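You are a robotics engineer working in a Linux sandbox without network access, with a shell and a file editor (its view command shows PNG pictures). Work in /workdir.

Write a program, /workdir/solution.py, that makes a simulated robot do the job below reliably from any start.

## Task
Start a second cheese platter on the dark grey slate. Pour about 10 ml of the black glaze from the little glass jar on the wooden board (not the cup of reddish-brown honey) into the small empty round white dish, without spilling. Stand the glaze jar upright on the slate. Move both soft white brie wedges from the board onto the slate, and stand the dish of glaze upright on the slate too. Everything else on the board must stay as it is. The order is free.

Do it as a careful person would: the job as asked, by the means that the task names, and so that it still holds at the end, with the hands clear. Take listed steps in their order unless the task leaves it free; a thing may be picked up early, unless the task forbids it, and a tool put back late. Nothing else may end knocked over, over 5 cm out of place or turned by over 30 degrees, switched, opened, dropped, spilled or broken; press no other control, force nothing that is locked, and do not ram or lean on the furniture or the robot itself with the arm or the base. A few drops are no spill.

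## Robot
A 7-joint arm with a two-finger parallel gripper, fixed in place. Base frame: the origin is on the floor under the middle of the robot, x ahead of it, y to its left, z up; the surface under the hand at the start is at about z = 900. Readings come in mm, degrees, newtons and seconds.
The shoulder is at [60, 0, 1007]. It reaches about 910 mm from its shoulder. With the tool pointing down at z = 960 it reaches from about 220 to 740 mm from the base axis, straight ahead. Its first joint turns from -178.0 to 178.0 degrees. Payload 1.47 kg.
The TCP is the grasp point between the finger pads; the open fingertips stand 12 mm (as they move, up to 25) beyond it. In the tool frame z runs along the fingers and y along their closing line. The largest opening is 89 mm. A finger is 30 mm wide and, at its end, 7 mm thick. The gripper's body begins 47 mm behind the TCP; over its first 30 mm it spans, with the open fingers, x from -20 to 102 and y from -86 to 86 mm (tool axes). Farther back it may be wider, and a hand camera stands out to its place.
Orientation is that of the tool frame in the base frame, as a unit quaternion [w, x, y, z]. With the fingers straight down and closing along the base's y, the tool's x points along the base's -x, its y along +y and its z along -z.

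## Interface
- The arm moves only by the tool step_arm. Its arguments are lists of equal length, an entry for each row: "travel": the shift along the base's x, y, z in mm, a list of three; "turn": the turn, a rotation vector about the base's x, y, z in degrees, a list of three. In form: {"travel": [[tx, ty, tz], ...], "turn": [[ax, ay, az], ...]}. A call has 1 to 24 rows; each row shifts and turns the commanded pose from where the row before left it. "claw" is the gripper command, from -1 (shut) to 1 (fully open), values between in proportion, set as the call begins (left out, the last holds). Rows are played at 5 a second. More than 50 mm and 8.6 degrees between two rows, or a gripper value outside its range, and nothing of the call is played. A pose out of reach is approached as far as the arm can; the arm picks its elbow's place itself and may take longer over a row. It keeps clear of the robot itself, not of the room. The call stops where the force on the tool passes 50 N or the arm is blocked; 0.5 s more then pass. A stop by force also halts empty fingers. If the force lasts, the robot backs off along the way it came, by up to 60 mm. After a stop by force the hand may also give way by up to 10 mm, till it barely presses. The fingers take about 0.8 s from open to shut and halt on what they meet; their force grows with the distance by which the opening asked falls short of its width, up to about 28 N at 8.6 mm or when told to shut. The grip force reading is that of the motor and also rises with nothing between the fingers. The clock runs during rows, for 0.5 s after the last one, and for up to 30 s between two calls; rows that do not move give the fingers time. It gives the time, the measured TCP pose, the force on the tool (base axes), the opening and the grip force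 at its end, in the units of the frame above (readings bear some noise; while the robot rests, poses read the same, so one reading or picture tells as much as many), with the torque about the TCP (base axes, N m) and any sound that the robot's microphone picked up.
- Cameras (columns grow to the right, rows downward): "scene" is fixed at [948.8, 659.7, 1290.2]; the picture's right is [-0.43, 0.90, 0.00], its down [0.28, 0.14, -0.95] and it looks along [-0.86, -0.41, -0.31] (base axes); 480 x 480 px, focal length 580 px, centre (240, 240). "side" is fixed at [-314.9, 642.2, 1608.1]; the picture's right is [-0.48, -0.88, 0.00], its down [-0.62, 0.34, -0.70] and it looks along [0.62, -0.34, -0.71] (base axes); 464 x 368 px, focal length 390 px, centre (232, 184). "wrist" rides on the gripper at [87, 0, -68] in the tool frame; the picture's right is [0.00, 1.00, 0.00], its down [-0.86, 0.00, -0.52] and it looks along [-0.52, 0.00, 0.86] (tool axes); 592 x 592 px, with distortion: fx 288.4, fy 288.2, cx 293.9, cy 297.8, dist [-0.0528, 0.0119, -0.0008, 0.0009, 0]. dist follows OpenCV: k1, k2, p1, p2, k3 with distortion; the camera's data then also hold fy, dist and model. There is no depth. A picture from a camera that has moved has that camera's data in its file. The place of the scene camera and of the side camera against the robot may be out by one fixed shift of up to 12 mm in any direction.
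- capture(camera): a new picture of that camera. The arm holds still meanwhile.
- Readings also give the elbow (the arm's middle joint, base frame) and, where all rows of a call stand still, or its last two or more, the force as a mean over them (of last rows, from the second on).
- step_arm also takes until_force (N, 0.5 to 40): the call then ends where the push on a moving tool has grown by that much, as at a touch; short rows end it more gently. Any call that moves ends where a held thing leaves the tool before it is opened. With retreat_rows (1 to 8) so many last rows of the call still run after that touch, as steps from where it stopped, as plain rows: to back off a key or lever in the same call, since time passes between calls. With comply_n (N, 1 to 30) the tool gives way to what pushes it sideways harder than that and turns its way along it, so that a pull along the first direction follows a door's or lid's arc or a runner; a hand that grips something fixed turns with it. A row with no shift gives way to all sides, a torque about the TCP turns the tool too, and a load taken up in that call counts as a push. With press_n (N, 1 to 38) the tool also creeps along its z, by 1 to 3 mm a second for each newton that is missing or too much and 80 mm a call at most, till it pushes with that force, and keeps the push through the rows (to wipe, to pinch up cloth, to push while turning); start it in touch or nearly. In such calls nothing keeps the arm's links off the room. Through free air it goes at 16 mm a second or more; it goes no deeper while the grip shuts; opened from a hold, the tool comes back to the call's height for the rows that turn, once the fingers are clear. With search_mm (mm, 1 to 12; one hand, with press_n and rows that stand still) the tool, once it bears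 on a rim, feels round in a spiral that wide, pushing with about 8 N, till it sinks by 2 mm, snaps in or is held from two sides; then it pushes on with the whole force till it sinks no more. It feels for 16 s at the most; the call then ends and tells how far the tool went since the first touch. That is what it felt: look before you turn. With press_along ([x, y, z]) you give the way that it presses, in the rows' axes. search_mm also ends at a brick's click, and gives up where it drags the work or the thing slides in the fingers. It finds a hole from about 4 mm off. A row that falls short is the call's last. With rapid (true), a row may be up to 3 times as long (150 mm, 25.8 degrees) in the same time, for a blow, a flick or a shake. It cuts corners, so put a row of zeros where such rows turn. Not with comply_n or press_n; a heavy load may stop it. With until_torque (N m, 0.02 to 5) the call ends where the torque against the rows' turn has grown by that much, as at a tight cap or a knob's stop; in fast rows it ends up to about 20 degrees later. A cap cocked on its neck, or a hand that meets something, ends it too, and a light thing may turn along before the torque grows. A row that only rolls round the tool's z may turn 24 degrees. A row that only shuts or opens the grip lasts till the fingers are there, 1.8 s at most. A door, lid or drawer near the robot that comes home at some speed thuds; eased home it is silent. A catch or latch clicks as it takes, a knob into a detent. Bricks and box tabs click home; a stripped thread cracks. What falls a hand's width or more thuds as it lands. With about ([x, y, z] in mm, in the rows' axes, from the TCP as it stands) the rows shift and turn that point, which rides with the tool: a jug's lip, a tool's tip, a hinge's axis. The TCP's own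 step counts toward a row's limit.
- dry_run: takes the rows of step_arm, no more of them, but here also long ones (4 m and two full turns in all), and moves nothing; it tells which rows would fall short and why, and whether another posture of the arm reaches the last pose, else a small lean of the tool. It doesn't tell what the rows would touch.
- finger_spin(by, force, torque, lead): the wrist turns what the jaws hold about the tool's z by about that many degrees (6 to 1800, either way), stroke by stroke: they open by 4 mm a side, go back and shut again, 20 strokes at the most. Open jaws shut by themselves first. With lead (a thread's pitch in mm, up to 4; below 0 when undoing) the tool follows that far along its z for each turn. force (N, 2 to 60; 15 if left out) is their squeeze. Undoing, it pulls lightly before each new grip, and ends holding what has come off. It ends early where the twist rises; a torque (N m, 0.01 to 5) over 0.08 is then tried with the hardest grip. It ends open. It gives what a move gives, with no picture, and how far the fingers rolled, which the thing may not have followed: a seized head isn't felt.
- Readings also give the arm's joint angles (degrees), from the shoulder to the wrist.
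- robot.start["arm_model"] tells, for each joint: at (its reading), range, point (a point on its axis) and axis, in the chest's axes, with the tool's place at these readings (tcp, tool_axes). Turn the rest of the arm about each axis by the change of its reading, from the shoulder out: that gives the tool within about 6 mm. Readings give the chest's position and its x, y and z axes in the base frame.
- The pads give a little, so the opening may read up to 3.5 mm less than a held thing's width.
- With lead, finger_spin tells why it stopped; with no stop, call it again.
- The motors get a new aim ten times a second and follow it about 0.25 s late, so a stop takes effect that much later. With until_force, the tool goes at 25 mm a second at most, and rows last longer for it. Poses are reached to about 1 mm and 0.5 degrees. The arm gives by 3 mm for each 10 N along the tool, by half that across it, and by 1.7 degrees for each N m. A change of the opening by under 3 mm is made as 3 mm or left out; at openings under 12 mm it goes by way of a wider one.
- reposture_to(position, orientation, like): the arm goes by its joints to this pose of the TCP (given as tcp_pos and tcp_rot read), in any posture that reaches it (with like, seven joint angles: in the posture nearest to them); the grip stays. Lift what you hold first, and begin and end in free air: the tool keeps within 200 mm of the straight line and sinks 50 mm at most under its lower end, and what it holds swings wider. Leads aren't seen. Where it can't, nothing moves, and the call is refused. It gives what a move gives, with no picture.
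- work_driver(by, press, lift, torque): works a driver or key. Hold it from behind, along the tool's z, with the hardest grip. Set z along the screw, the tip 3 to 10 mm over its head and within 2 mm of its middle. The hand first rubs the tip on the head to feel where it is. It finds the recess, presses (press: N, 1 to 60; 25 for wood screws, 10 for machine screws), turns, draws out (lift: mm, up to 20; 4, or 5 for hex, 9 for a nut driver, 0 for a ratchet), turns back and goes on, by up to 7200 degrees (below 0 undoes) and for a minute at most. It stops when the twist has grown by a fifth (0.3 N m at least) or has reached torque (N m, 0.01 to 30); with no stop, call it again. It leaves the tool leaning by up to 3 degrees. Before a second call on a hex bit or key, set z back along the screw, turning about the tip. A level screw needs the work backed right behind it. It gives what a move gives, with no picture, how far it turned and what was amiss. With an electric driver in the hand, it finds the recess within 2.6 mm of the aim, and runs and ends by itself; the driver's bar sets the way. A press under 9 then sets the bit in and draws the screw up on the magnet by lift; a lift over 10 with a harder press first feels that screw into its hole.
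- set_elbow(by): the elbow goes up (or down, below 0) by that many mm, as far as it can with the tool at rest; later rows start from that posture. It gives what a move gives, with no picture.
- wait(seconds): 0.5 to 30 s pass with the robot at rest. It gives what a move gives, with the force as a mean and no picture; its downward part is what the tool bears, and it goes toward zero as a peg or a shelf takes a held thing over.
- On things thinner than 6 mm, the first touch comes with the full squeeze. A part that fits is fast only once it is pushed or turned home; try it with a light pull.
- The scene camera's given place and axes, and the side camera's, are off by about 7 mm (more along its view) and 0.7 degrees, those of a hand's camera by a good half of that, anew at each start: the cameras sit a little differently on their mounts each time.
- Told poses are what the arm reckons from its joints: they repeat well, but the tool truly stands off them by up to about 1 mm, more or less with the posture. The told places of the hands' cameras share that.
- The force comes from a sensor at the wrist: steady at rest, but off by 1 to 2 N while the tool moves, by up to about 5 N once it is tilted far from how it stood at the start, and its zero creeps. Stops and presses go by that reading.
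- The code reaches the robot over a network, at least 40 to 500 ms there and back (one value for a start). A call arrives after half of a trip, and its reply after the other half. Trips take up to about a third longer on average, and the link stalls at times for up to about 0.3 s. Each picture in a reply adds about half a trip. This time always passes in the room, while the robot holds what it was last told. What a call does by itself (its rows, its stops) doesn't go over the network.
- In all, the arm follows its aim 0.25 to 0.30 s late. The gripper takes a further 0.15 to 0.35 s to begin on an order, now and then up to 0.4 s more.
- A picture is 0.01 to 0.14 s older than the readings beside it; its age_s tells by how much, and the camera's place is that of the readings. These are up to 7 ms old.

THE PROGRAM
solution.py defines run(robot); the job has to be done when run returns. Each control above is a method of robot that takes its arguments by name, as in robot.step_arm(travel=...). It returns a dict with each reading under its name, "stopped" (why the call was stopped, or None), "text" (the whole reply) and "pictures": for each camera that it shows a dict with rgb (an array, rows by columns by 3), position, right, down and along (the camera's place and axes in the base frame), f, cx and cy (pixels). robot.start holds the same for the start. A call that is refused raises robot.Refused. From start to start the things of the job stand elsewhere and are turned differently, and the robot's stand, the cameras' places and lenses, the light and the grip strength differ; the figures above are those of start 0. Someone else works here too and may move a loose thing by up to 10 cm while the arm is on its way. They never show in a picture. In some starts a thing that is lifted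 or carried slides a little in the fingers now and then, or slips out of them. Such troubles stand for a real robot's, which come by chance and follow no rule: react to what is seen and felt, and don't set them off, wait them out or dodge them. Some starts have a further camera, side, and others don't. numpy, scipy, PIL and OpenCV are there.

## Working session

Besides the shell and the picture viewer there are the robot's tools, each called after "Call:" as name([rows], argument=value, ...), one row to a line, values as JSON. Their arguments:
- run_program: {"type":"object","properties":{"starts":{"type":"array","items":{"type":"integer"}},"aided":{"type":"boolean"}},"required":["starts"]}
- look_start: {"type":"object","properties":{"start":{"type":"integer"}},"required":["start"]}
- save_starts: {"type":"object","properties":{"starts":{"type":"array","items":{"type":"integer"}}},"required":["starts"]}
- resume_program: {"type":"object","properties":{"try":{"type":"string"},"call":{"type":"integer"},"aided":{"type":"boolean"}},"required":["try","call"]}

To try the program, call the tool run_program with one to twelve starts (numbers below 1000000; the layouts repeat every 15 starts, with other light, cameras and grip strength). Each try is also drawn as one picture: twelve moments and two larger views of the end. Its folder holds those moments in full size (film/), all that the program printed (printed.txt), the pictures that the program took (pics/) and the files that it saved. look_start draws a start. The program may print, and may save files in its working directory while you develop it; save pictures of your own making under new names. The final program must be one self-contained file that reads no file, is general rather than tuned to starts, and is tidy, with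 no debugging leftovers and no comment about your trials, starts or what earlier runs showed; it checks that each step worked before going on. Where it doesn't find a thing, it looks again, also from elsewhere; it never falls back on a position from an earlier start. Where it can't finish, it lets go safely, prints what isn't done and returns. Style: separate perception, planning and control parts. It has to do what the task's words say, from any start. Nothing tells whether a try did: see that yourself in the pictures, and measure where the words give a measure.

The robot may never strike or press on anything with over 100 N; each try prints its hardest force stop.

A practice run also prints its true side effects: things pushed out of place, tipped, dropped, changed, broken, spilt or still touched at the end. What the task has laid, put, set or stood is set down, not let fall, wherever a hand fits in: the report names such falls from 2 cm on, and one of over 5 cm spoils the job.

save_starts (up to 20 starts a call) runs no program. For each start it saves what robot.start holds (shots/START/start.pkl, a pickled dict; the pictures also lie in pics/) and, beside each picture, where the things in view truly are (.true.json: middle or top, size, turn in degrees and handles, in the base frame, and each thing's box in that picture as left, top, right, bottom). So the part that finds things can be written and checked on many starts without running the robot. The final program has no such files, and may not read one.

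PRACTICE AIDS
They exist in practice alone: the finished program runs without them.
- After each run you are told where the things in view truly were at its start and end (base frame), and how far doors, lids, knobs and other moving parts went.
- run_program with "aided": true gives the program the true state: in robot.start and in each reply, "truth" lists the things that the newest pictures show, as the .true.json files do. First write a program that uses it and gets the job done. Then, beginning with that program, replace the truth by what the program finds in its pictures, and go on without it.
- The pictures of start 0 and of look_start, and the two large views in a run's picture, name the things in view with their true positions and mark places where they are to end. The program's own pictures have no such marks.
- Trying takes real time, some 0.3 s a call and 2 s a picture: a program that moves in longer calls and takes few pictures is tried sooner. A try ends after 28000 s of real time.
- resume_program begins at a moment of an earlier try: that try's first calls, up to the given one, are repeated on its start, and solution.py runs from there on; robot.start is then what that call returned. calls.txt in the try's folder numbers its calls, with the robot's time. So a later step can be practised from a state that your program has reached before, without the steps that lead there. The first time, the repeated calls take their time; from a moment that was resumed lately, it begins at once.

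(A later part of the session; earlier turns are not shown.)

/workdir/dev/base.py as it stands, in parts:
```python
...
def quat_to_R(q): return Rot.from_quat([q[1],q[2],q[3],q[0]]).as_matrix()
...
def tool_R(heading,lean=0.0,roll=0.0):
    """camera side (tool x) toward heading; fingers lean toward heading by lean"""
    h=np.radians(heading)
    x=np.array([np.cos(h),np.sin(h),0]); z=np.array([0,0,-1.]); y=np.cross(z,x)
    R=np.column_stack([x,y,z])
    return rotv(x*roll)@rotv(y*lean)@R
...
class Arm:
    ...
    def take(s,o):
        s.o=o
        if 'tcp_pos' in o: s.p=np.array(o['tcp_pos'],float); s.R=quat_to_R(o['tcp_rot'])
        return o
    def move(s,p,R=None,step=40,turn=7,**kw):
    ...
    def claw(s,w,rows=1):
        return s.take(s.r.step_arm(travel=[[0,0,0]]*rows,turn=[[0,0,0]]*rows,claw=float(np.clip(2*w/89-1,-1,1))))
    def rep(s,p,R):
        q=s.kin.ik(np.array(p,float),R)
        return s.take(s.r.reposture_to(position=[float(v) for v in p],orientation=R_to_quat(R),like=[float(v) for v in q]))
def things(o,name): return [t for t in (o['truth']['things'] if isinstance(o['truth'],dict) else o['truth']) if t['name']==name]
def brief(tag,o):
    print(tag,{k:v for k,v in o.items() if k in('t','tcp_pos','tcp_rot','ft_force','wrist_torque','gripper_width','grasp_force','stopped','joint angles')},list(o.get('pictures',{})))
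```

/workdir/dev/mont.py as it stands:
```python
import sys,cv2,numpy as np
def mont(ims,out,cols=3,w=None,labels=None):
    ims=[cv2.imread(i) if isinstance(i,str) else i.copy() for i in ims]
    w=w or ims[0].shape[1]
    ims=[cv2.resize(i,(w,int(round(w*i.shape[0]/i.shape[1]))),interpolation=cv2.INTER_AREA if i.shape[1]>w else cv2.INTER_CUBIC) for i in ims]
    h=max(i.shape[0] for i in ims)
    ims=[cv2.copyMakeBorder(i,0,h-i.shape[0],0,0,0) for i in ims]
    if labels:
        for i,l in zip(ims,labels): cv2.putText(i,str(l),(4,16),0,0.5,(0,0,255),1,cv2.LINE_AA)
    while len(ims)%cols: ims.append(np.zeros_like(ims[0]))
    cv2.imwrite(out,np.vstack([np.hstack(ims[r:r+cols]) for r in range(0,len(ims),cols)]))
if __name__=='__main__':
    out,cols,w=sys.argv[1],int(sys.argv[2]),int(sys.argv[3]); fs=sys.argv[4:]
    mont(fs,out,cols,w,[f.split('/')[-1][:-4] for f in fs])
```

View /workdir/tmp/m.png

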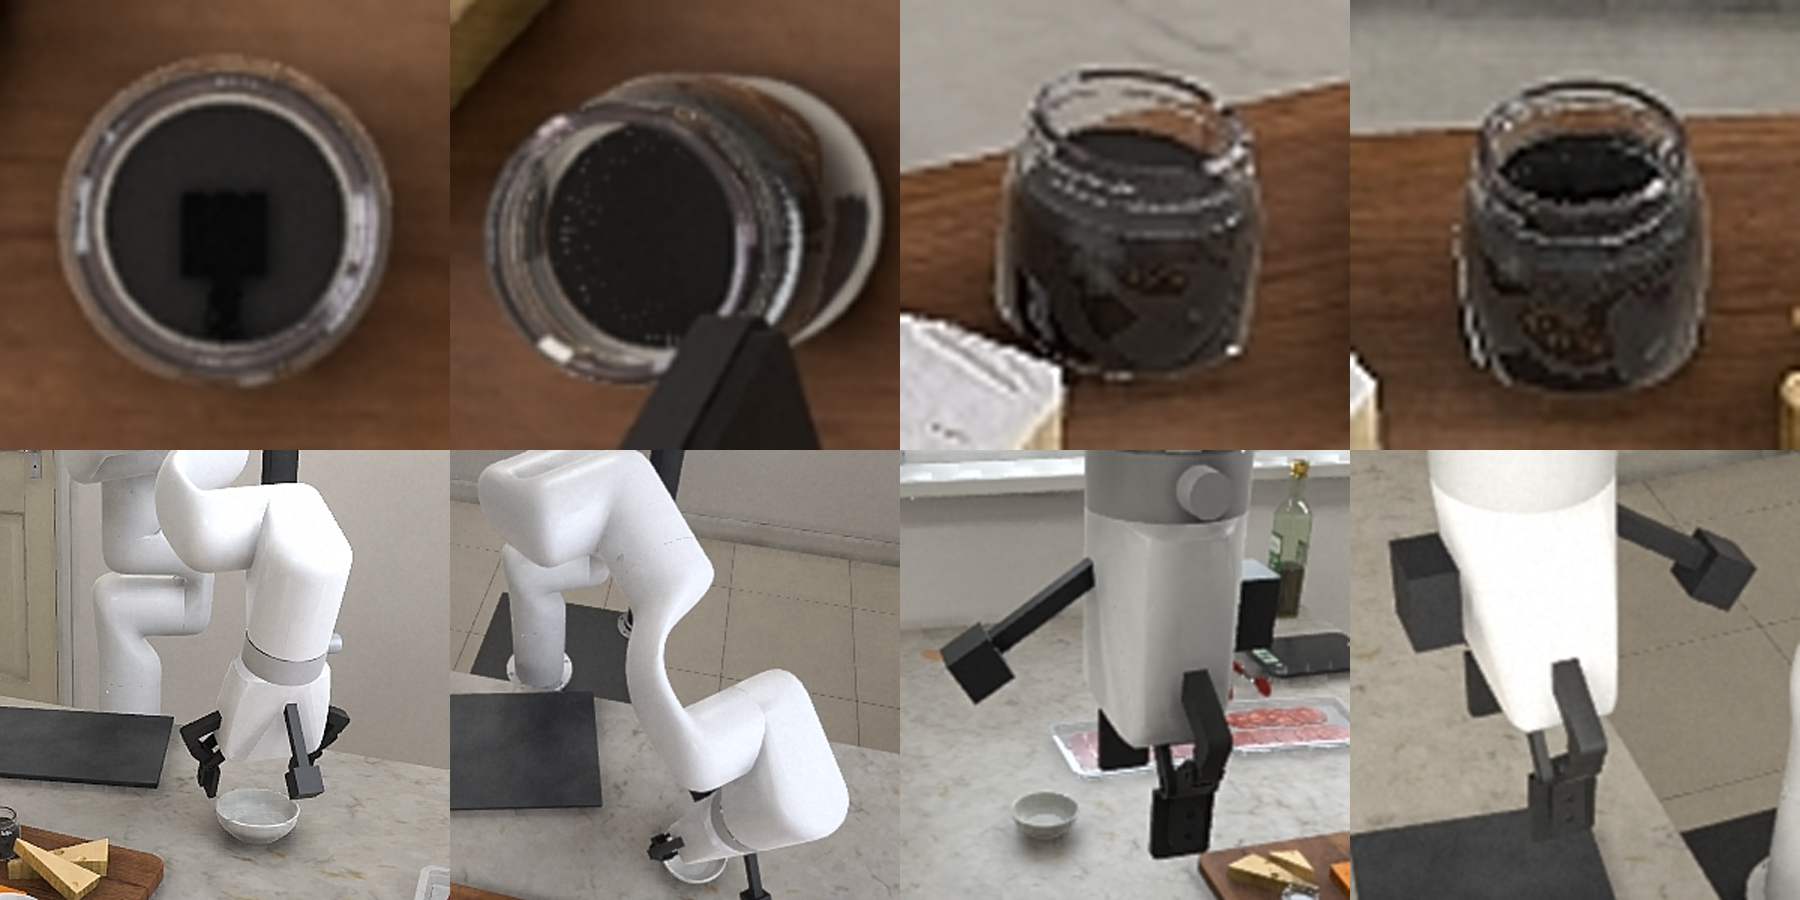

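```bash
cd /workdir; cat >> dev/base.py <<'EOF'
def hv(h): return np.array([np.cos(np.radians(h)),np.sin(np.radians(h)),0])
def azim(p): return float(np.degrees(np.arctan2(p[1],p[0]-60)))
def tiplen(w): return 12+np.sqrt(55**2-(35.465-(89-w)/2)**2)-42.04
Z=np.array([0,0,1.])
EOF
cat > dev/p2.py <<'EOF'
def run(robot):
    a=Arm(robot); s=robot.start
    jar=np.array(things(s,'small glaze jar')[0]['centre']); dish=np.array(things(s,'dip dish')[0]['centre'])
    h=azim(dish)
    a.rep(np.array([60,0,1150])+hv(h)*420,tool_R(h,30))
    w=s['pictures']['wrist']; R0=quat_to_R(s['tcp_rot']); cam=R0.T@(w['position']-np.array(s['tcp_pos']))
    print('cam',cam)
    R=tool_R(h,31); a.move(dish+[0,0,135]-R@cam,R); robot.capture(camera='wrist')
    hp=h+70
    for lean,dist,z in [(0,70,1020),(-25,110,980),(-45,165,940),(-52,175,930)]:
        R=tool_R(hp,lean); c=dish+hv(hp)*dist; c[2]=z
        brief('v',a.move(c-R@cam,R)); robot.capture(camera='wrist')
    a.move(a.p+[0,0,80]); 
    hj=azim(jar); R=tool_R(hj,45)
    g=np.array([jar[0],jar[1],934.])-R[:,2]*(tiplen(43)-11)
    a.move(g-R[:,2]*90+[0,0,30],R); a.claw(62); robot.capture(camera='wrist')
    a.move(g-R[:,2]*60,R)
    brief('down',a.move(g,R,step=15,until_force=6)); robot.capture(camera='wrist')
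    print(a.take(robot.wait(seconds=1))['text'])
    brief('grip',a.claw(0)); robot.capture(camera='wrist')
    lipw=np.array([jar[0],jar[1],955.])+hv(hj)*17
    lip=a.R.T@(lipw-a.p)
    brief('lift',a.move(a.p+[0,0,70],step=15)); o=robot.capture(camera='wrist'); print(things(o,'small glaze jar'))
    print(a.take(robot.wait(seconds=1))['text'])
    L=dish-hv(hp)*8; L[2]=1000
    R=tool_R(hp,45); brief('over',a.move(L-R@lip,R,step=25,turn=5))
    for tilt in [15,30,40,45,50,54,58,62,66,70,74,78,82,86,90]:
        L[2]=np.interp(tilt,[15,45,90],[985,965,948])
        R=tool_R(hp,45-tilt); o=a.move(L-R@lip,R,turn=2)
        o=a.take(robot.wait(seconds=2))
        c=robot.capture(camera='wrist'); print(tilt,o['t'],o['mean force'],o['wrist_torque'],o.get('sound'),things(c,'small glaze jar'),things(c,'dip dish'))
        if tilt in(58,70): robot.capture(camera='scene')
    L[2]=985; R=tool_R(hp,45); a.move(L-R@lip,R,turn=4); robot.capture(camera='wrist');robot.capture(camera='scene')
EOF
cat dev/base.py dev/p2.py > solution.py
```

```text
(no output)
```

Call:
run_program(starts=[3], aided=true)

```text
start 3: the program ran to its end; ended at 102 s after 75 calls; force stops 0; side effects: spilled 19 ml or g; balsamic jar is still touched; something was spilt; picture: runs/003_start3/film.png
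truly, at the start (base frame, mm): small glaze jar middle [621.0, 97.0, 935.0], turned -90.0 degrees; dip dish middle [458.0, 305.0, 915.0], turned -179.0 degrees; slate top [351.0, 8.0, 909.0], turned -75.0 degrees; brie wedge middle [632.0, -6.0, 926.0]; brie wedge middle [656.0, 36.0, 926.0]; slate middle [351.0, 8.0, 904.0], turned -75.0 degrees; cranberry cheese block middle [621.0, -103.0, 933.0], turned -92.0 degrees; cranberry cheese block middle [624.0, -132.0, 922.0], turned -90.0 degrees; almond middle [673.0, -85.0, 951.0], turned 114.0 degrees; cashew middle [680.0, -67.0, 959.0], turned 1.0 degrees; almond middle [671.0, -58.0, 951.0], turned -137.0 degrees; almond middle [675.0, -65.0, 950.0], turned -152.0 degrees; almond middle [686.0, -76.0, 957.0], turned -3.0 degrees; peanut middle [686.0, -85.0, 956.0], turned 11.0 degrees; almond middle [687.0, -51.0, 959.0], turned 5.0 degrees; peanut middle [685.0, -96.0, 952.0], turned -78.0 degrees
truly, at the end (base frame, mm): small glaze jar middle [466.0, 278.0, 965.0], turned 5.0 degrees; dip dish middle [410.0, 262.0, 915.0], turned -178.0 degrees; slate top [351.0, 8.0, 909.0], turned -75.0 degrees; brie wedge middle [632.0, -6.0, 926.0]; brie wedge middle [656.0, 36.0, 926.0]; emmental wedge middle [622.0, 168.0, 924.0], turned -90.0 degrees; emmental wedge middle [658.0, 171.0, 935.0], turned -89.0 degrees; cheddar wedge middle [715.0, 127.0, 924.0], turned -90.0 degrees; cured ham slice middle [522.0, 553.0, 904.0], its own corners [[546.0, 505.0, 904.0], [541.0, 597.0, 904.0], [500.0, 600.0, 904.0], [498.0, 500.0, 904.0]], 100% lying open; slate middle [351.0, 8.0, 904.0], turned -75.0 degrees; green olive middle [759.0, 203.0, 948.0], turned 170.0 degrees; black olive middle [754.0, 187.0, 944.0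], turned 146.0 degrees; cured ham slice middle [550.0, 559.0, 905.0], its own corners [[576.0, 511.0, 904.0], [566.0, 613.0, 904.0], [526.0, 605.0, 906.0], [528.0, 512.0, 905.0]], 100% lying open; green olive middle [758.0, 172.0, 950.0], turned -22.0 degrees; cured ham slice middle [578.0, 553.0, 905.0], its own corners [[601.0, 501.0, 904.0], [603.0, 605.0, 904.0], [558.0, 598.0, 906.0], [557.0, 509.0, 906.0]], 100% lying open; ham tray middle [592.0, 555.0, 908.0], turned 1.0 degrees
ish', 'centre': [410.0, 262.0, 915.0], 'size': [85.0, 83.0, 30.0], 'yaw': -178.0, 'tilt': 0, 'foot_top_z': [900.0, 930.0]}]
66 73.1 [1.0, -0.02, -0.88] [0.0, 0.13, -0.04] None [{'name': 'small glaze jar', 'centre': [468.0, 270.0, 967.0], 'size': [43.0, 42.0, 39.0], 'yaw': 12.0, 'tilt': 60, 'foot_top_z': [935.0, 999.0]}] [{'name': 'dip dish', 'centre': [410.0, 262.0, 915.0], 'size': [85.0, 83.0, 30.0], 'yaw': -178.0, 'tilt': 0, 'foot_top_z': [900.0, 930.0]}]
70 77.1 [1.01, 0.22, -1.02] [-0.03, 0.16, -0.07] None [{'name': 'small glaze jar', 'centre': [467.0, 271.0, 967.0], 'size': [43.0, 42.0, 39.0], 'yaw': 12.0, 'tilt': 64, 'foot_top_z': [936.0, 999.0]}] [{'name': 'dip dish', 'centre': [410.0, 262.0, 915.0], 'size': [85.0, 83.0, 30.0], 'yaw': -178.0, 'tilt': 0, 'foot_top_z': [900.0, 930.0]}]
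74 81.0 [1.9, -0.15, -1.13] [-0.02, 0.23, -0.12] None [{'name': 'small glaze jar', 'centre': [468.0, 272.0, 967.0], 'size': [43.0, 42.0, 39.0], 'yaw': 13.0, 'tilt': 68, 'foot_top_z': [937.0, 998.0]}] [{'name': 'dip dish', 'centre': [410.0, 262.0, 915.0], 'size': [85.0, 83.0, 30.0], 'yaw': -178.0, 'tilt': 0, 'foot_top_z': [900.0, 930.0]}]
78 85.5 [1.85, 0.2, -0.72] [-0.04, 0.23, -0.16] None [{'name': 'small glaze jar', 'centre': [467.0, 273.0, 967.0], 'size': [43.0, 42.0, 39.0], 'yaw': 14.0, 'tilt': 72, 'foot_top_z': [937.0, 997.0]}] [{'name': 'dip dish', 'centre': [410.0, 262.0, 915.0], 'size': [85.0, 83.0, 30.0], 'yaw': -178.0, 'tilt': 0, 'foot_top_z': [900.0, 930.0]}]
82 89.1 [2.09, 0.03, -0.98] [-0.05, 0.26, -0.2] None [{'name': 'small glaze jar', 'centre': [467.0, 274.0, 969.0], 'size': [43.0, 42.0, 39.0], 'yaw': 14.0, 'tilt': 76, 'foot_top_z': [940.0, 998.0]}] [{'name': 'dip dish', 'centre': [410.0, 262.0, 915.0], 'size': [85.0, 83.0, 30.0], 'yaw': -178.0, 'tilt': 0, 'foot_top_z': [900.0, 930.0]}]
86 92.7 [2.48, 0.58, -0.87] [-0.11, 0.28, -0.25] None [{'name': 'small glaze jar', 'centre': [466.0, 274.0, 968.0], 'size': [43.0, 42.0, 39.0], 'yaw': 15.0, 'tilt': 80, 'foot_top_z': [939.0, 996.0]}] [{'name': 'dip dish', 'centre': [410.0, 262.0, 915.0], 'size': [85.0, 83.0, 30.0], 'yaw': -178.0, 'tilt': 0, 'foot_top_z': [900.0, 930.0]}]
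90 96.6 [3.13, 0.43, -1.14] [-0.09, 0.32, -0.33] None [{'name': 'small glaze jar', 'centre': [466.0, 277.0, 969.0], 'size': [43.0, 42.0, 39.0], 'yaw': 16.0, 'tilt': 84, 'foot_top_z': [942.0, 996.0]}] [{'name': 'dip dish', 'centre': [410.0, 262.0, 915.0], 'size': [85.0, 83.0, 30.0], 'yaw': -178.0, 'tilt': 0, 'foot_top_z': [900.0, 930.0]}]
```

```bash
cd /workdir; grep -v "^[0-9][0-9] " runs/003_start3/printed.txt | cut -c1-330 | grep -v -e chest -e elbow; grep "^[0-9][0-9] " runs/003_start3/printed.txt | sed -e "s/'size': [^]]*\], //g; s/'name'://g; s/'foot_top_z[^]]*\]//g"| head -8; ls runs/003_start3/pics/*.png | xargs -n1 basename | tr '\n' ' '
```

```text
cam [ 86.501027     0.42699897 -67.2       ]
v {'stopped': None, 't': 8.3, 'tcp_pos': [462.6, 288.5, 953.2], 'tcp_rot': [0.0, 0.593, 0.805, 0.001], 'ft_force': [-0.4, -0.4, 0.1], 'wrist_torque': [0.07, -0.06, 0.0], 'gripper_width': 88.7, 'grasp_force': 0.0, 'joint angles': [45.0, 5.6, -9.8, 112.7, 1.2, 61.7, -72.5]} []
v {'stopped': None, 't': 10.0, 'tcp_pos': [456.7, 308.3, 955.6], 'tcp_rot': [0.176, 0.578, 0.787, -0.127], 'ft_force': [1.8, 0.0, 0.0], 'wrist_torque': [0.0, 0.25, -0.11], 'gripper_width': 88.7, 'grasp_force': 0.1, 'joint angles': [53.7, 16.0, -6.9, 99.5, -20.4, 78.1, -54.0]} []
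v {'stopped': None, 't': 11.3, 'tcp_pos': [441.9, 359.0, 953.6], 'tcp_rot': [0.306, 0.546, 0.746, -0.227], 'ft_force': [2.9, -0.2, -0.6], 'wrist_torque': [-0.05, 0.28, -0.29], 'gripper_width': 88.7, 'grasp_force': 0.2, 'joint angles': [65.0, 34.4, -9.3, 77.7, -28.5, 98.2, -48.1]} []
v {'stopped': None, 't': 12.4, 'tcp_pos': [435.8, 369.9, 956.0], 'tcp_rot': [0.354, 0.531, 0.724, -0.261], 'ft_force': [3.3, 0.1, -0.6], 'wrist_torque': [-0.08, 0.29, -0.37], 'gripper_width': 88.7, 'grasp_force': 0.1, 'joint angles': [67.8, 40.9, -10.1, 70.1, -31.6, 105.5, -47.9]} []
down {'stopped': None, 't': 23.4, 'tcp_pos': [613.0, 96.3, 943.4], 'tcp_rot': [-0.03, 0.92, 0.079, 0.382], 'ft_force': [0.5, -0.4, -1.5], 'wrist_torque': [0.06, -0.1, 0.04], 'gripper_width': 62.1, 'grasp_force': 0.0, 'joint angles': [23.6, 3.9, -18.9, 139.5, -27.3, -9.3, 24.1]} []
t: 25.0
tcp_pos: [612.7, 96.3, 943.3]
tcp_rot: [-0.03, 0.92, 0.079, 0.382]
ft_force: [0.3, -0.1, -1.5]
mean force: [0.21, -0.18, -1.45]
wrist_torque: [0.02, -0.12, 0.01]
gripper_width: 62.1
grasp_force: 0.1
joint angles: [23.4, 3.8, -18.8, 139.6, -27.3, -9.3, 24.1]
grip {'stopped': None, 't': 27.0, 'tcp_pos': [612.7, 96.4, 943.4], 'tcp_rot': [-0.03, 0.92, 0.078, 0.383], 'ft_force': [0.3, -0.3, -1.4], 'wrist_torque': [0.04, -0.12, 0.03], 'gripper_width': 42.0, 'grasp_force': 28.1, 'joint angles': [23.4, 3.8, -18.8, 139.6, -27.3, -9.3, 24.1]} []
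lift {'stopped': None, 't': 28.7, 'tcp_pos': [612.5, 94.4, 1013.4], 'tcp_rot': [-0.03, 0.92, 0.077, 0.383], 'ft_force': [0.5, -1.3, -1.3], 'wrist_torque': [0.09, -0.01, 0.08], 'gripper_width': 41.5, 'grasp_force': 27.7, 'joint angles': [-0.9, -5.5, 10.9, 137.1, 2.8, 3.1, -1.9]} []
[{'name': 'small glaze jar', 'centre': [619.0, 96.0, 1005.0], 'size': [43.0, 42.0, 39.0], 'yaw': -93.0, 'tilt': 4, 'foot_top_z': [984.0, 1026.0]}]
t: 30.3
tcp_pos: [612.2, 96.3, 1012.8]
tcp_rot: [-0.03, 0.92, 0.078, 0.382]
ft_force: [0.5, 0.0, -1.5]
mean force: [0.52, 0.08, -1.67]
wrist_torque: [0.0, -0.02, 0.0]
gripper_width: 41.5
grasp_force: 27.6
joint angles: [-0.6, -5.4, 10.9, 137.1, 2.9, 3.0, -2.0]
over {'stopped': None, 't': 35.0, 'tcp_pos': [468.5, 272.1, 989.2], 'tcp_rot': [-0.309, 0.545, 0.746, 0.226], 'ft_force': [-2.9, 0.0, -0.4], 'wrist_torque': [-0.01, -0.33, -0.28], 'gripper_width': 41.5, 'grasp_force': 27.2, 'joint angles': [30.6, 3.5, -15.7, 117.7, 49.5, 70.7, -115.0]} []
15 39.7 [-2.08, -0.19, -0.74] [0.04, -0.28, -0.16] None [{ 'small glaze jar', 'centre': [467.0, 274.0, 970.0], 'yaw': 5.0, 'tilt': 9, }] [{ 'dip dish', 'centre': [410.0, 262.0, 915.0], 'yaw': -178.0, 'tilt': 0, }]
30 44.5 [-1.38, -0.18, -0.65] [0.01, -0.22, -0.06] None [{ 'small glaze jar', 'centre': [469.0, 271.0, 967.0], 'yaw': 6.0, 'tilt': 24, }] [{ 'dip dish', 'centre': [410.0, 262.0, 915.0], 'yaw': -178.0, 'tilt': 0, }]
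40 48.8 [-1.08, -0.17, -0.57] [0.02, -0.17, -0.02] None [{ 'small glaze jar', 'centre': [468.0, 270.0, 965.0], 'yaw': 7.0, 'tilt': 34, }] [{ 'dip dish', 'centre': [410.0, 262.0, 915.0], 'yaw': -178.0, 'tilt': 0, }]
45 52.6 [-0.44, -0.09, -0.58] [0.01, -0.07, 0.0] None [{ 'small glaze jar', 'centre': [468.0, 269.0, 965.0], 'yaw': 8.0, 'tilt': 39, }] [{ 'dip dish', 'centre': [410.0, 262.0, 915.0], 'yaw': -178.0, 'tilt': 0, }]
50 56.4 [0.14, 0.41, -0.71] [-0.05, 0.02, 0.0] None [{ 'small glaze jar', 'centre': [468.0, 269.0, 965.0], 'yaw': 9.0, 'tilt': 44, }] [{ 'dip dish', 'centre': [410.0, 262.0, 915.0], 'yaw': -178.0, 'tilt': 0, }]
54 60.9 [0.05, -0.03, -0.67] [0.02, -0.01, 0.0] None [{ 'small glaze jar', 'centre': [469.0, 270.0, 964.0], 'yaw': 9.0, 'tilt': 48, }] [{ 'dip dish', 'centre': [410.0, 262.0, 915.0], 'yaw': -178.0, 'tilt': 0, }]
58 65.5 [0.23, 0.16, -0.64] [-0.01, 0.05, -0.02] None [{ 'small glaze jar', 'centre': [468.0, 269.0, 967.0], 'yaw': 10.0, 'tilt': 52, }] [{ 'dip dish', 'centre': [410.0, 262.0, 915.0], 'yaw': -178.0, 'tilt': 0, }]
62 69.3 [0.48, -0.01, -0.73] [0.0, 0.07, -0.02] None [{ 'small glaze jar', 'centre': [468.0, 271.0, 967.0], 'yaw': 10.0, 'tilt': 56, }] [{ 'dip dish', 'centre': [410.0, 262.0, 915.0], 'yaw': -178.0, 'tilt': 0, }]
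000_scene.png 000_side.png 000_wrist.png 004_wrist.png 006_wrist.png 008_wrist.png 011_wrist.png 013_wrist.png 018_wrist.png 022_wrist.png 025_wrist.png 028_wrist.png 034_wrist.png 038_wrist.png 042_wrist.png 045_wrist.png 049_wrist.png 053_wrist.png 056_wrist.png 057_scene.png 060_wrist.png 064_wrist.png 067_wrist.png 068_scene.png 071_wrist.png 075_wrist.png 079_wrist.png 082_wrist.png 086_wrist.png 089_wrist.png 090_scene.png 
```

View /workdir/runs/003_start3/film.png

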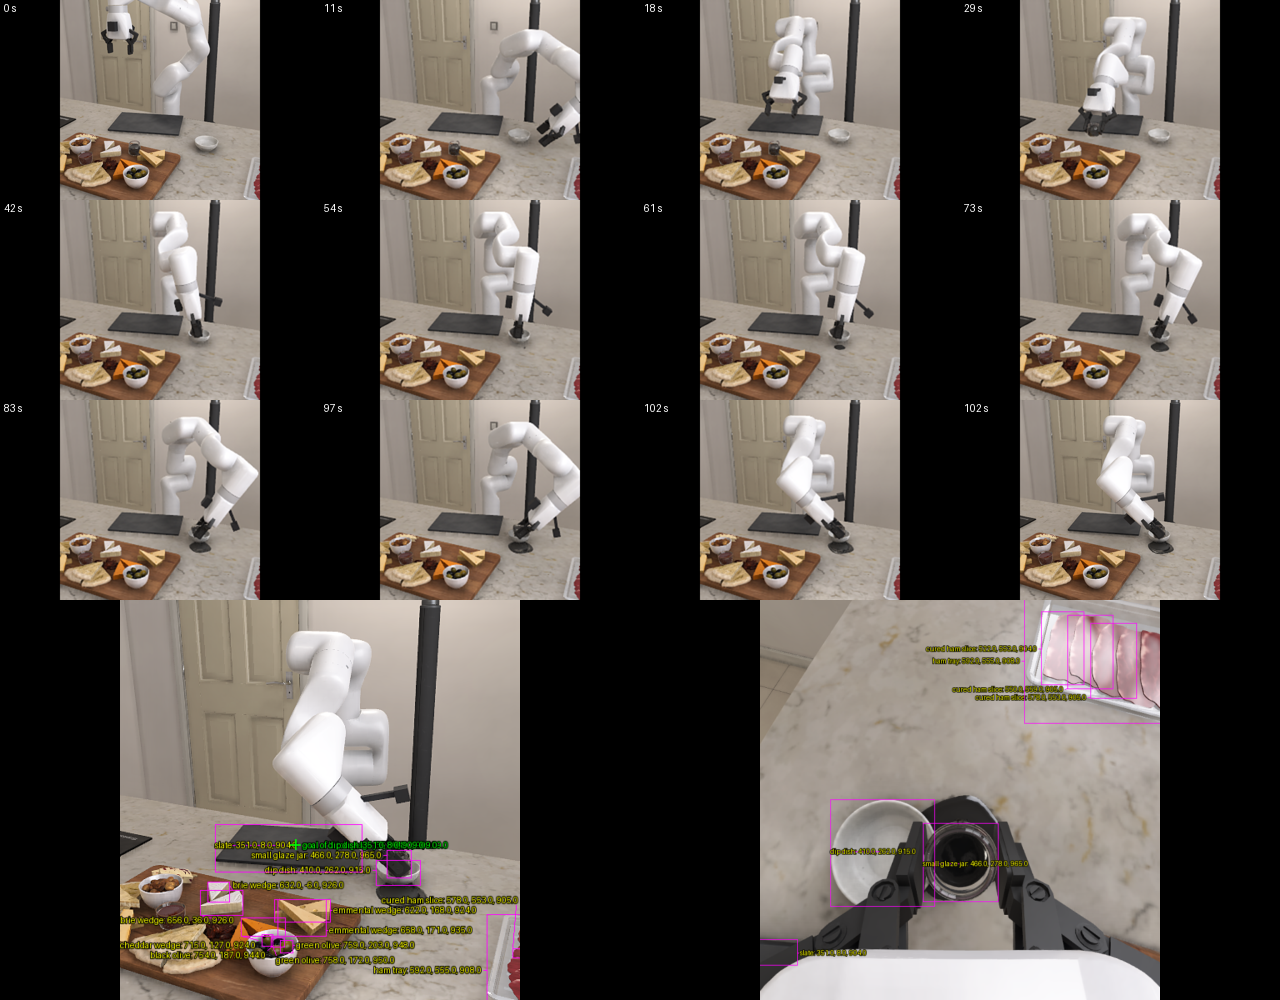

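```bash
cd /workdir; python3 -c "
import cv2,sys
sys.path.insert(0,'dev')
from mont import mont
r='runs/003_start3/pics/'
ns=[4,6,8,11,13,22,25,28,42,45,49,53,56,64,71,86]
mont([cv2.imread(r+'%03d_wrist.png'%n)[100:500,94:494] for n in ns],'tmp/m.png',4,400,ns)
"
```

```text
(no output)
```

View /workdir/tmp/m.png

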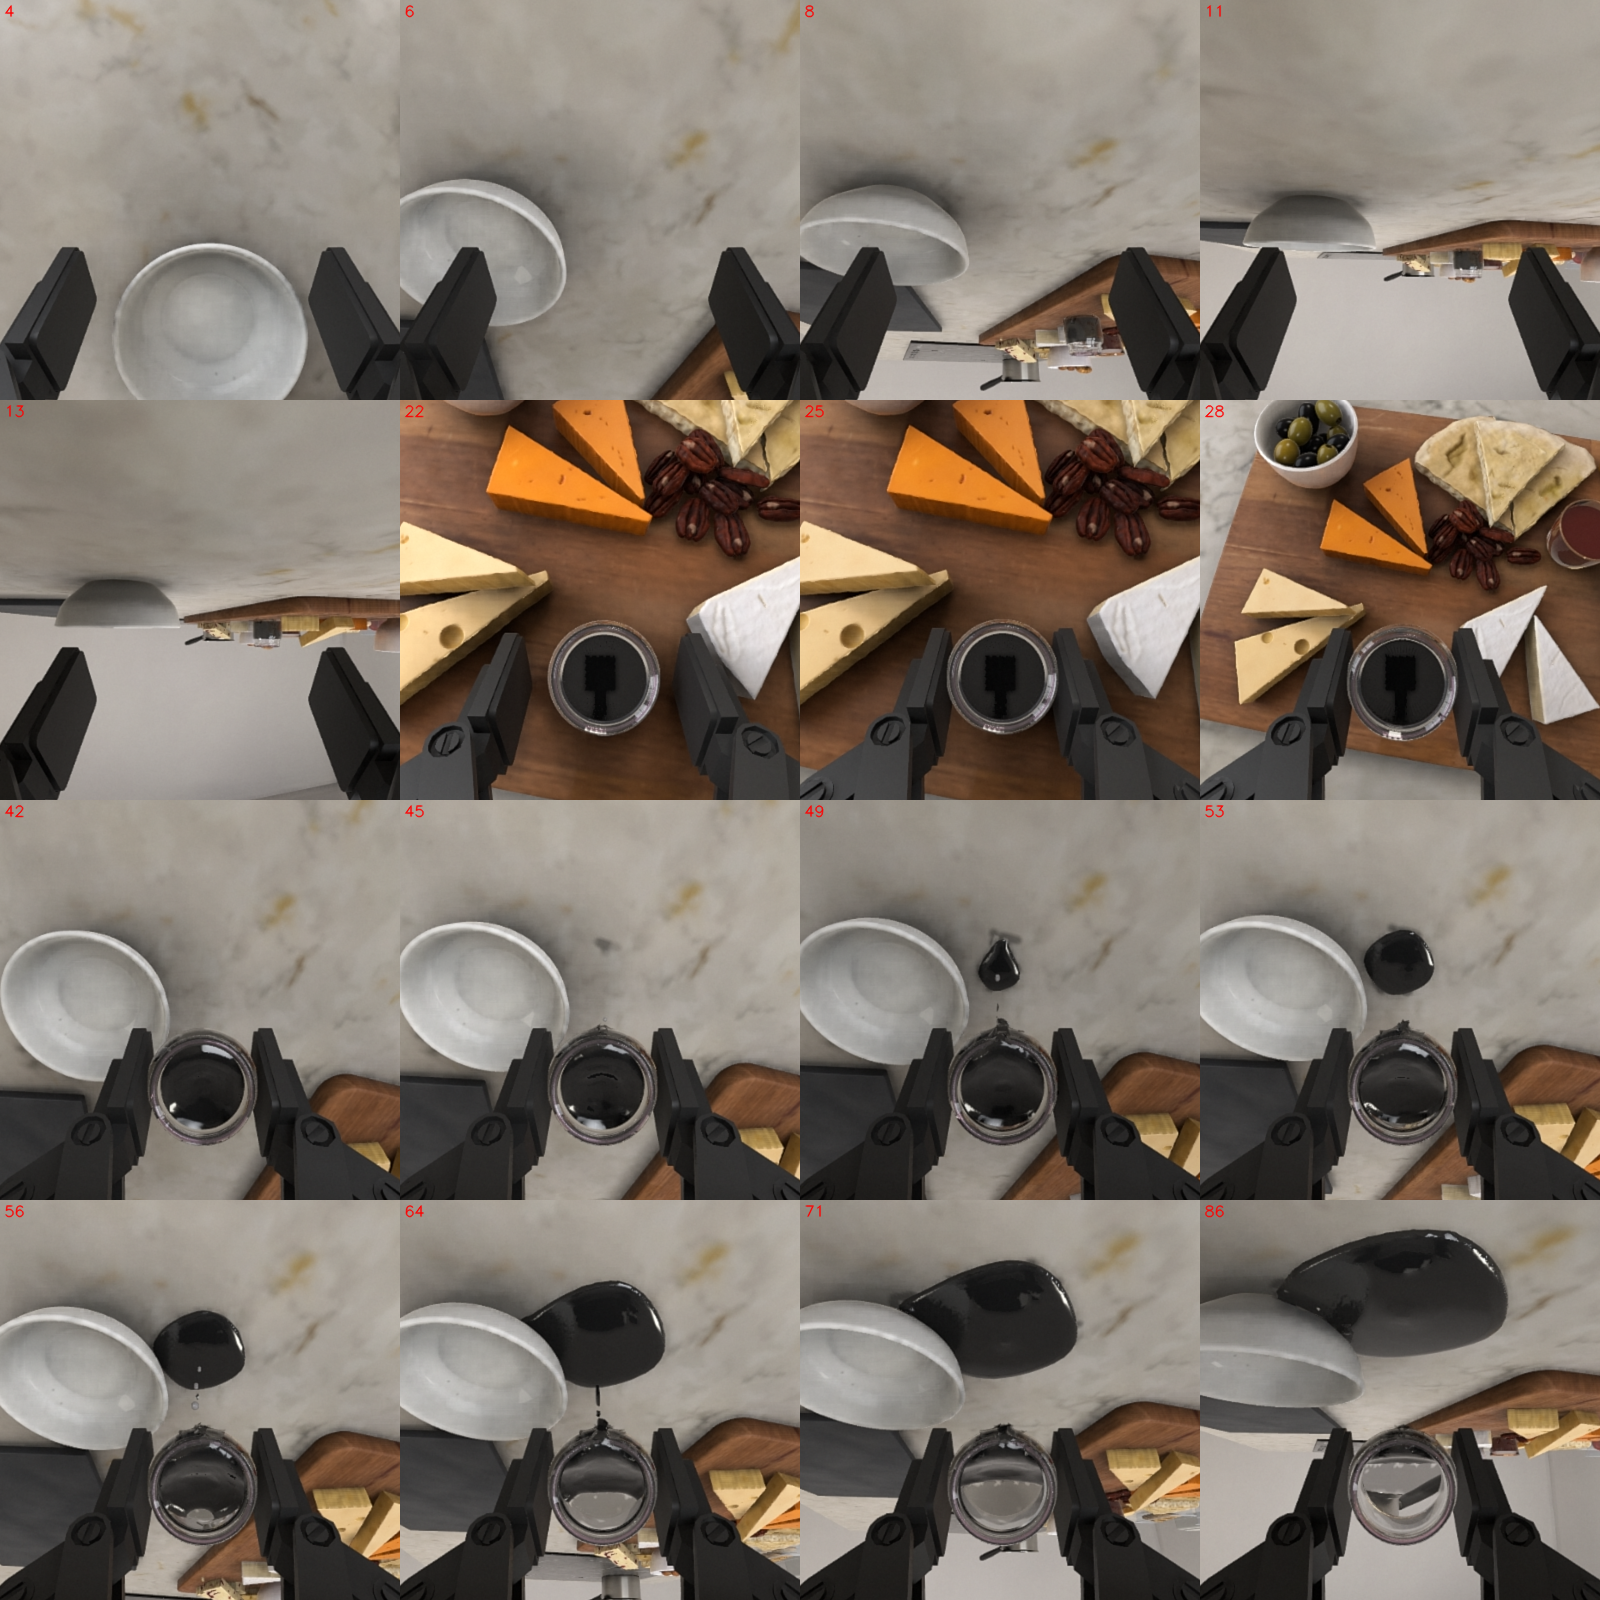

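```bash
cd /workdir; cat > dev/cam.py <<'EOF'
import json,cv2,numpy as np
from scipy.spatial.transform import Rotation as Rot
from scipy.optimize import least_squares
def loadpic(f):
    d=json.load(open(f[:-4]+'.json')); d['rgb']=cv2.imread(f)[:,:,::-1].copy(); return d
class View:
    def __init__(s,p,fix=np.zeros(6)):
        s.rgb=p['rgb']; s.p0=np.array(p['position'],float)
        s.R0=Rot.from_matrix(np.column_stack([p['right'],p['down'],p['along']])).as_matrix()
        s.K=np.array([[p['f'],0,p['cx']],[0,p.get('fy',p['f']),p['cy']],[0,0,1.]]); s.dist=np.array(p.get('dist',np.zeros(5)),float)
        s.fix(fix)
    def fix(s,x):
        s.p=s.p0+s.R0@x[:3]; s.R=s.R0@Rot.from_rotvec(np.radians(x[3:6])).as_matrix()
    def norm(s,uv):
        n=cv2.undistortPointsIter(np.asarray(uv,float).reshape(-1,1,2),s.K,s.dist,None,None,(3,20,1e-6)).reshape(-1,2)
        return np.column_stack([n,np.ones(len(n))])
    def onz(s,uv,z):
        d=s.norm(uv)@s.R.T; return s.p+d*((z-s.p[2])/d[:,2])[:,None]
    def proj(s,P):
        c=(np.asarray(P,float)-s.p)@s.R; x=c[...,0]/c[...,2]; y=c[...,1]/c[...,2]; r=x*x+y*y
        k1,k2,p1,p2,k3=s.dist; g=1+r*(k1+r*(k2+r*k3))
        u=x*g+2*p1*x*y+p2*(r+2*x*x); v=y*g+p1*(r+2*y*y)+2*p2*x*y
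        return np.stack([u*s.K[0,0]+s.K[0,2],v*s.K[1,1]+s.K[1,2]],-1)
    def ortho(s,c,z,half,res):
        g=np.arange(-half,half+1e-6,res); X,Y=np.meshgrid(c[0]+g,c[1]+g)
        uv=s.proj(np.stack([X,Y,np.full_like(X,z)],-1)).astype(np.float32)
        return cv2.remap(s.rgb,uv[...,0],uv[...,1],cv2.INTER_CUBIC)
def tri(p1,d1,p2,d2):
    d1=d1/np.linalg.norm(d1,axis=1,keepdims=True); d2=d2/np.linalg.norm(d2,axis=1,keepdims=True)
    b=p2-p1; c=(d1*d2).sum(1); e=(b*d1).sum(-1); f=(b*d2).sum(-1)
    t1=(e-c*f)/(1-c*c+1e-9); t2=(c*e-f)/(1-c*c+1e-9)
    n=np.cross(d1,d2); n/=np.linalg.norm(n,axis=1,keepdims=True)+1e-9
    return (p1+d1*t1[:,None]+p2+d2*t2[:,None])/2,(b*n).sum(-1),(t1+t2)/2
def calib(views,verbose=True):
    sift=cv2.SIFT_create(contrastThreshold=0.015,enable_precise_upscale=True); F=[]
    for v in views:
        m=np.full(v.rgb.shape[:2],255,np.uint8); m[500:]=0
        k,d=sift.detectAndCompute(cv2.cvtColor(v.rgb,cv2.COLOR_RGB2GRAY),m); F.append((v.norm([p.pt for p in k]),d))
    M=[]
    for i in range(len(views)):
        for j in range(i):
            mm=[(a.queryIdx,a.trainIdx) for a,b in cv2.BFMatcher().knnMatch(F[i][1],F[j][1],k=2) if a.distance<0.75*b.distance]
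            if len(mm)<10: continue
            mm=np.array(mm); a,b=F[i][0][mm[:,0]],F[j][0][mm[:,1]]
            P,e,t=tri(views[i].p,a@views[i].R.T,views[j].p,b@views[j].R.T)
            ok=(abs(e)<12)&(P[:,2]>870)&(P[:,2]<980)&(t>50)
            if ok.sum()>8: M.append((i,j,a[ok],b[ok]))
    def res(x):
        for v in views: v.fix(x)
        out=[]
        for i,j,a,b in M:
            P,e,t=tri(views[i].p,a@views[i].R.T,views[j].p,b@views[j].R.T); out.append(e/t*288)
        return np.concatenate(out+[x[:3]/4,x[3:]/0.4])
    r=least_squares(res,np.zeros(6),loss='cauchy',f_scale=0.7); e=res(r.x)
    if verbose: print('pairs',[(i,j,len(a)) for i,j,a,b in M],'\nx',r.x.round(2),'med',np.median(abs(e)).round(2),'was',np.median(abs(res(np.zeros(6)))).round(2))
    res(r.x)
    P=np.vstack([tri(views[i].p,a@views[i].R.T,views[j].p,b@views[j].R.T)[0] for i,j,a,b in M])
    return r.x,P
EOF
cat > tmp/t.py <<'EOF'
import sys; sys.path.insert(0,'dev')
from cam import *
fs=['runs/002_start3/pics/%03d_wrist.png'%n for n in (0,2,4,7,9,14)]+['runs/003_start3/pics/%03d_wrist.png'%n for n in (18,22,28)]
V=[View(loadpic(f)) for f in fs]
x,P=calib(V)
h,e=np.histogram(P[:,2],np.arange(890,945,1.5)); print(list(zip(e.tolist(),h.tolist())))
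np.save('tmp/x3.npy',x)
im=V[3].ortho((650,20),935,90,0.2)[:,:,::-1].copy()
for c in [[669.0, 13.0], [604.0, 1.0], [619.0, -32.0],[691.0, 12.0], [653.0, 61.0], [622.0, 36.0], [688.0, 8.0]]:
    cv2.circle(im,(int((c[0]-560)/.2),int((c[1]+70)/.2)),4,(0,0,255),-1)
v=View(loadpic('runs/003_start3/pics/013_wrist.png'),x)
# vertical plane through the dish
c=np.array([410,262,900.]); d=c-v.p; d[2]=0; d/=np.linalg.norm(d); s=np.cross([0,0,1.],d)
A,B=np.meshgrid(np.arange(-54,54,0.12),np.arange(44,-10,-0.12)); uv=v.proj(c+A[...,None]*s+B[...,None]*np.array([0,0,1.])).astype(np.float32)
im2=cv2.remap(v.rgb,uv[...,0],uv[...,1],cv2.INTER_CUBIC)[:,:,::-1].copy()
for a in range(-50,51,10): cv2.line(im2,(int((a+54)/.12),0),(int((a+54)/.12),450),(0,255,255),1)
for b in range(0,41,10): cv2.line(im2,(0,int((44-b)/.12)),(900,int((44-b)/.12)),(0,255,255),1)
print(v.p)
v=View(loadpic('runs/002_start3/pics/014_wrist.png'),x)
im3=v.ortho((458,305),930,54,0.24)[:450,:450,::-1].copy(); cv2.circle(im3,(225,225),int(42/.24),(0,0,255),1)
v=View(loadpic('runs/002_start3/pics/009_wrist.png'),x)
im4=v.ortho((621,97),955,27,0.12)[:450,:450,::-1].copy(); [cv2.circle(im4,(225,225),int(r/.12),(0,0,255),1) for r in (15,20)]
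cv2.imwrite('tmp/m.png',np.hstack([im[:900,:900],np.vstack([im2[:450,:900],np.hstack([im3,im4])])]))
EOF
python3 tmp/t.py
```

```text
pairs [(1, 0, 79), (2, 0, 21), (2, 1, 425), (3, 0, 11), (3, 1, 163), (3, 2, 333), (4, 0, 11), (4, 1, 155), (4, 2, 188), (4, 3, 137), (5, 1, 39), (5, 4, 10), (6, 0, 42), (6, 1, 290), (6, 2, 207), (6, 3, 169), (6, 4, 287), (6, 5, 15), (7, 1, 90), (7, 2, 110), (7, 3, 102), (7, 4, 285), (7, 6, 271), (8, 0, 27), (8, 1, 255), (8, 2, 254), (8, 3, 150), (8, 4, 385), (8, 5, 12), (8, 6, 533), (8, 7, 300)] 
x [ 0.68  2.04 -1.86 -0.56 -0.28 -0.03] med 0.45 was 1.03
[(890.0, 18), (891.5, 33), (893.0, 62), (894.5, 125), (896.0, 140), (897.5, 188), (899.0, 159), (900.5, 170), (902.0, 88), (903.5, 57), (905.0, 55), (906.5, 45), (908.0, 33), (909.5, 37), (911.0, 72), (912.5, 138), (914.0, 231), (915.5, 174), (917.0, 120), (918.5, 125), (920.0, 208), (921.5, 252), (923.0, 288), (924.5, 283), (926.0, 208), (927.5, 180), (929.0, 192), (930.5, 207), (932.0, 305), (933.5, 224), (935.0, 211), (936.5, 120), (938.0, 63), (939.5, 43), (941.0, 36), (942.5, 27)]
[404.26355247 474.04219366 930.94338441]
```

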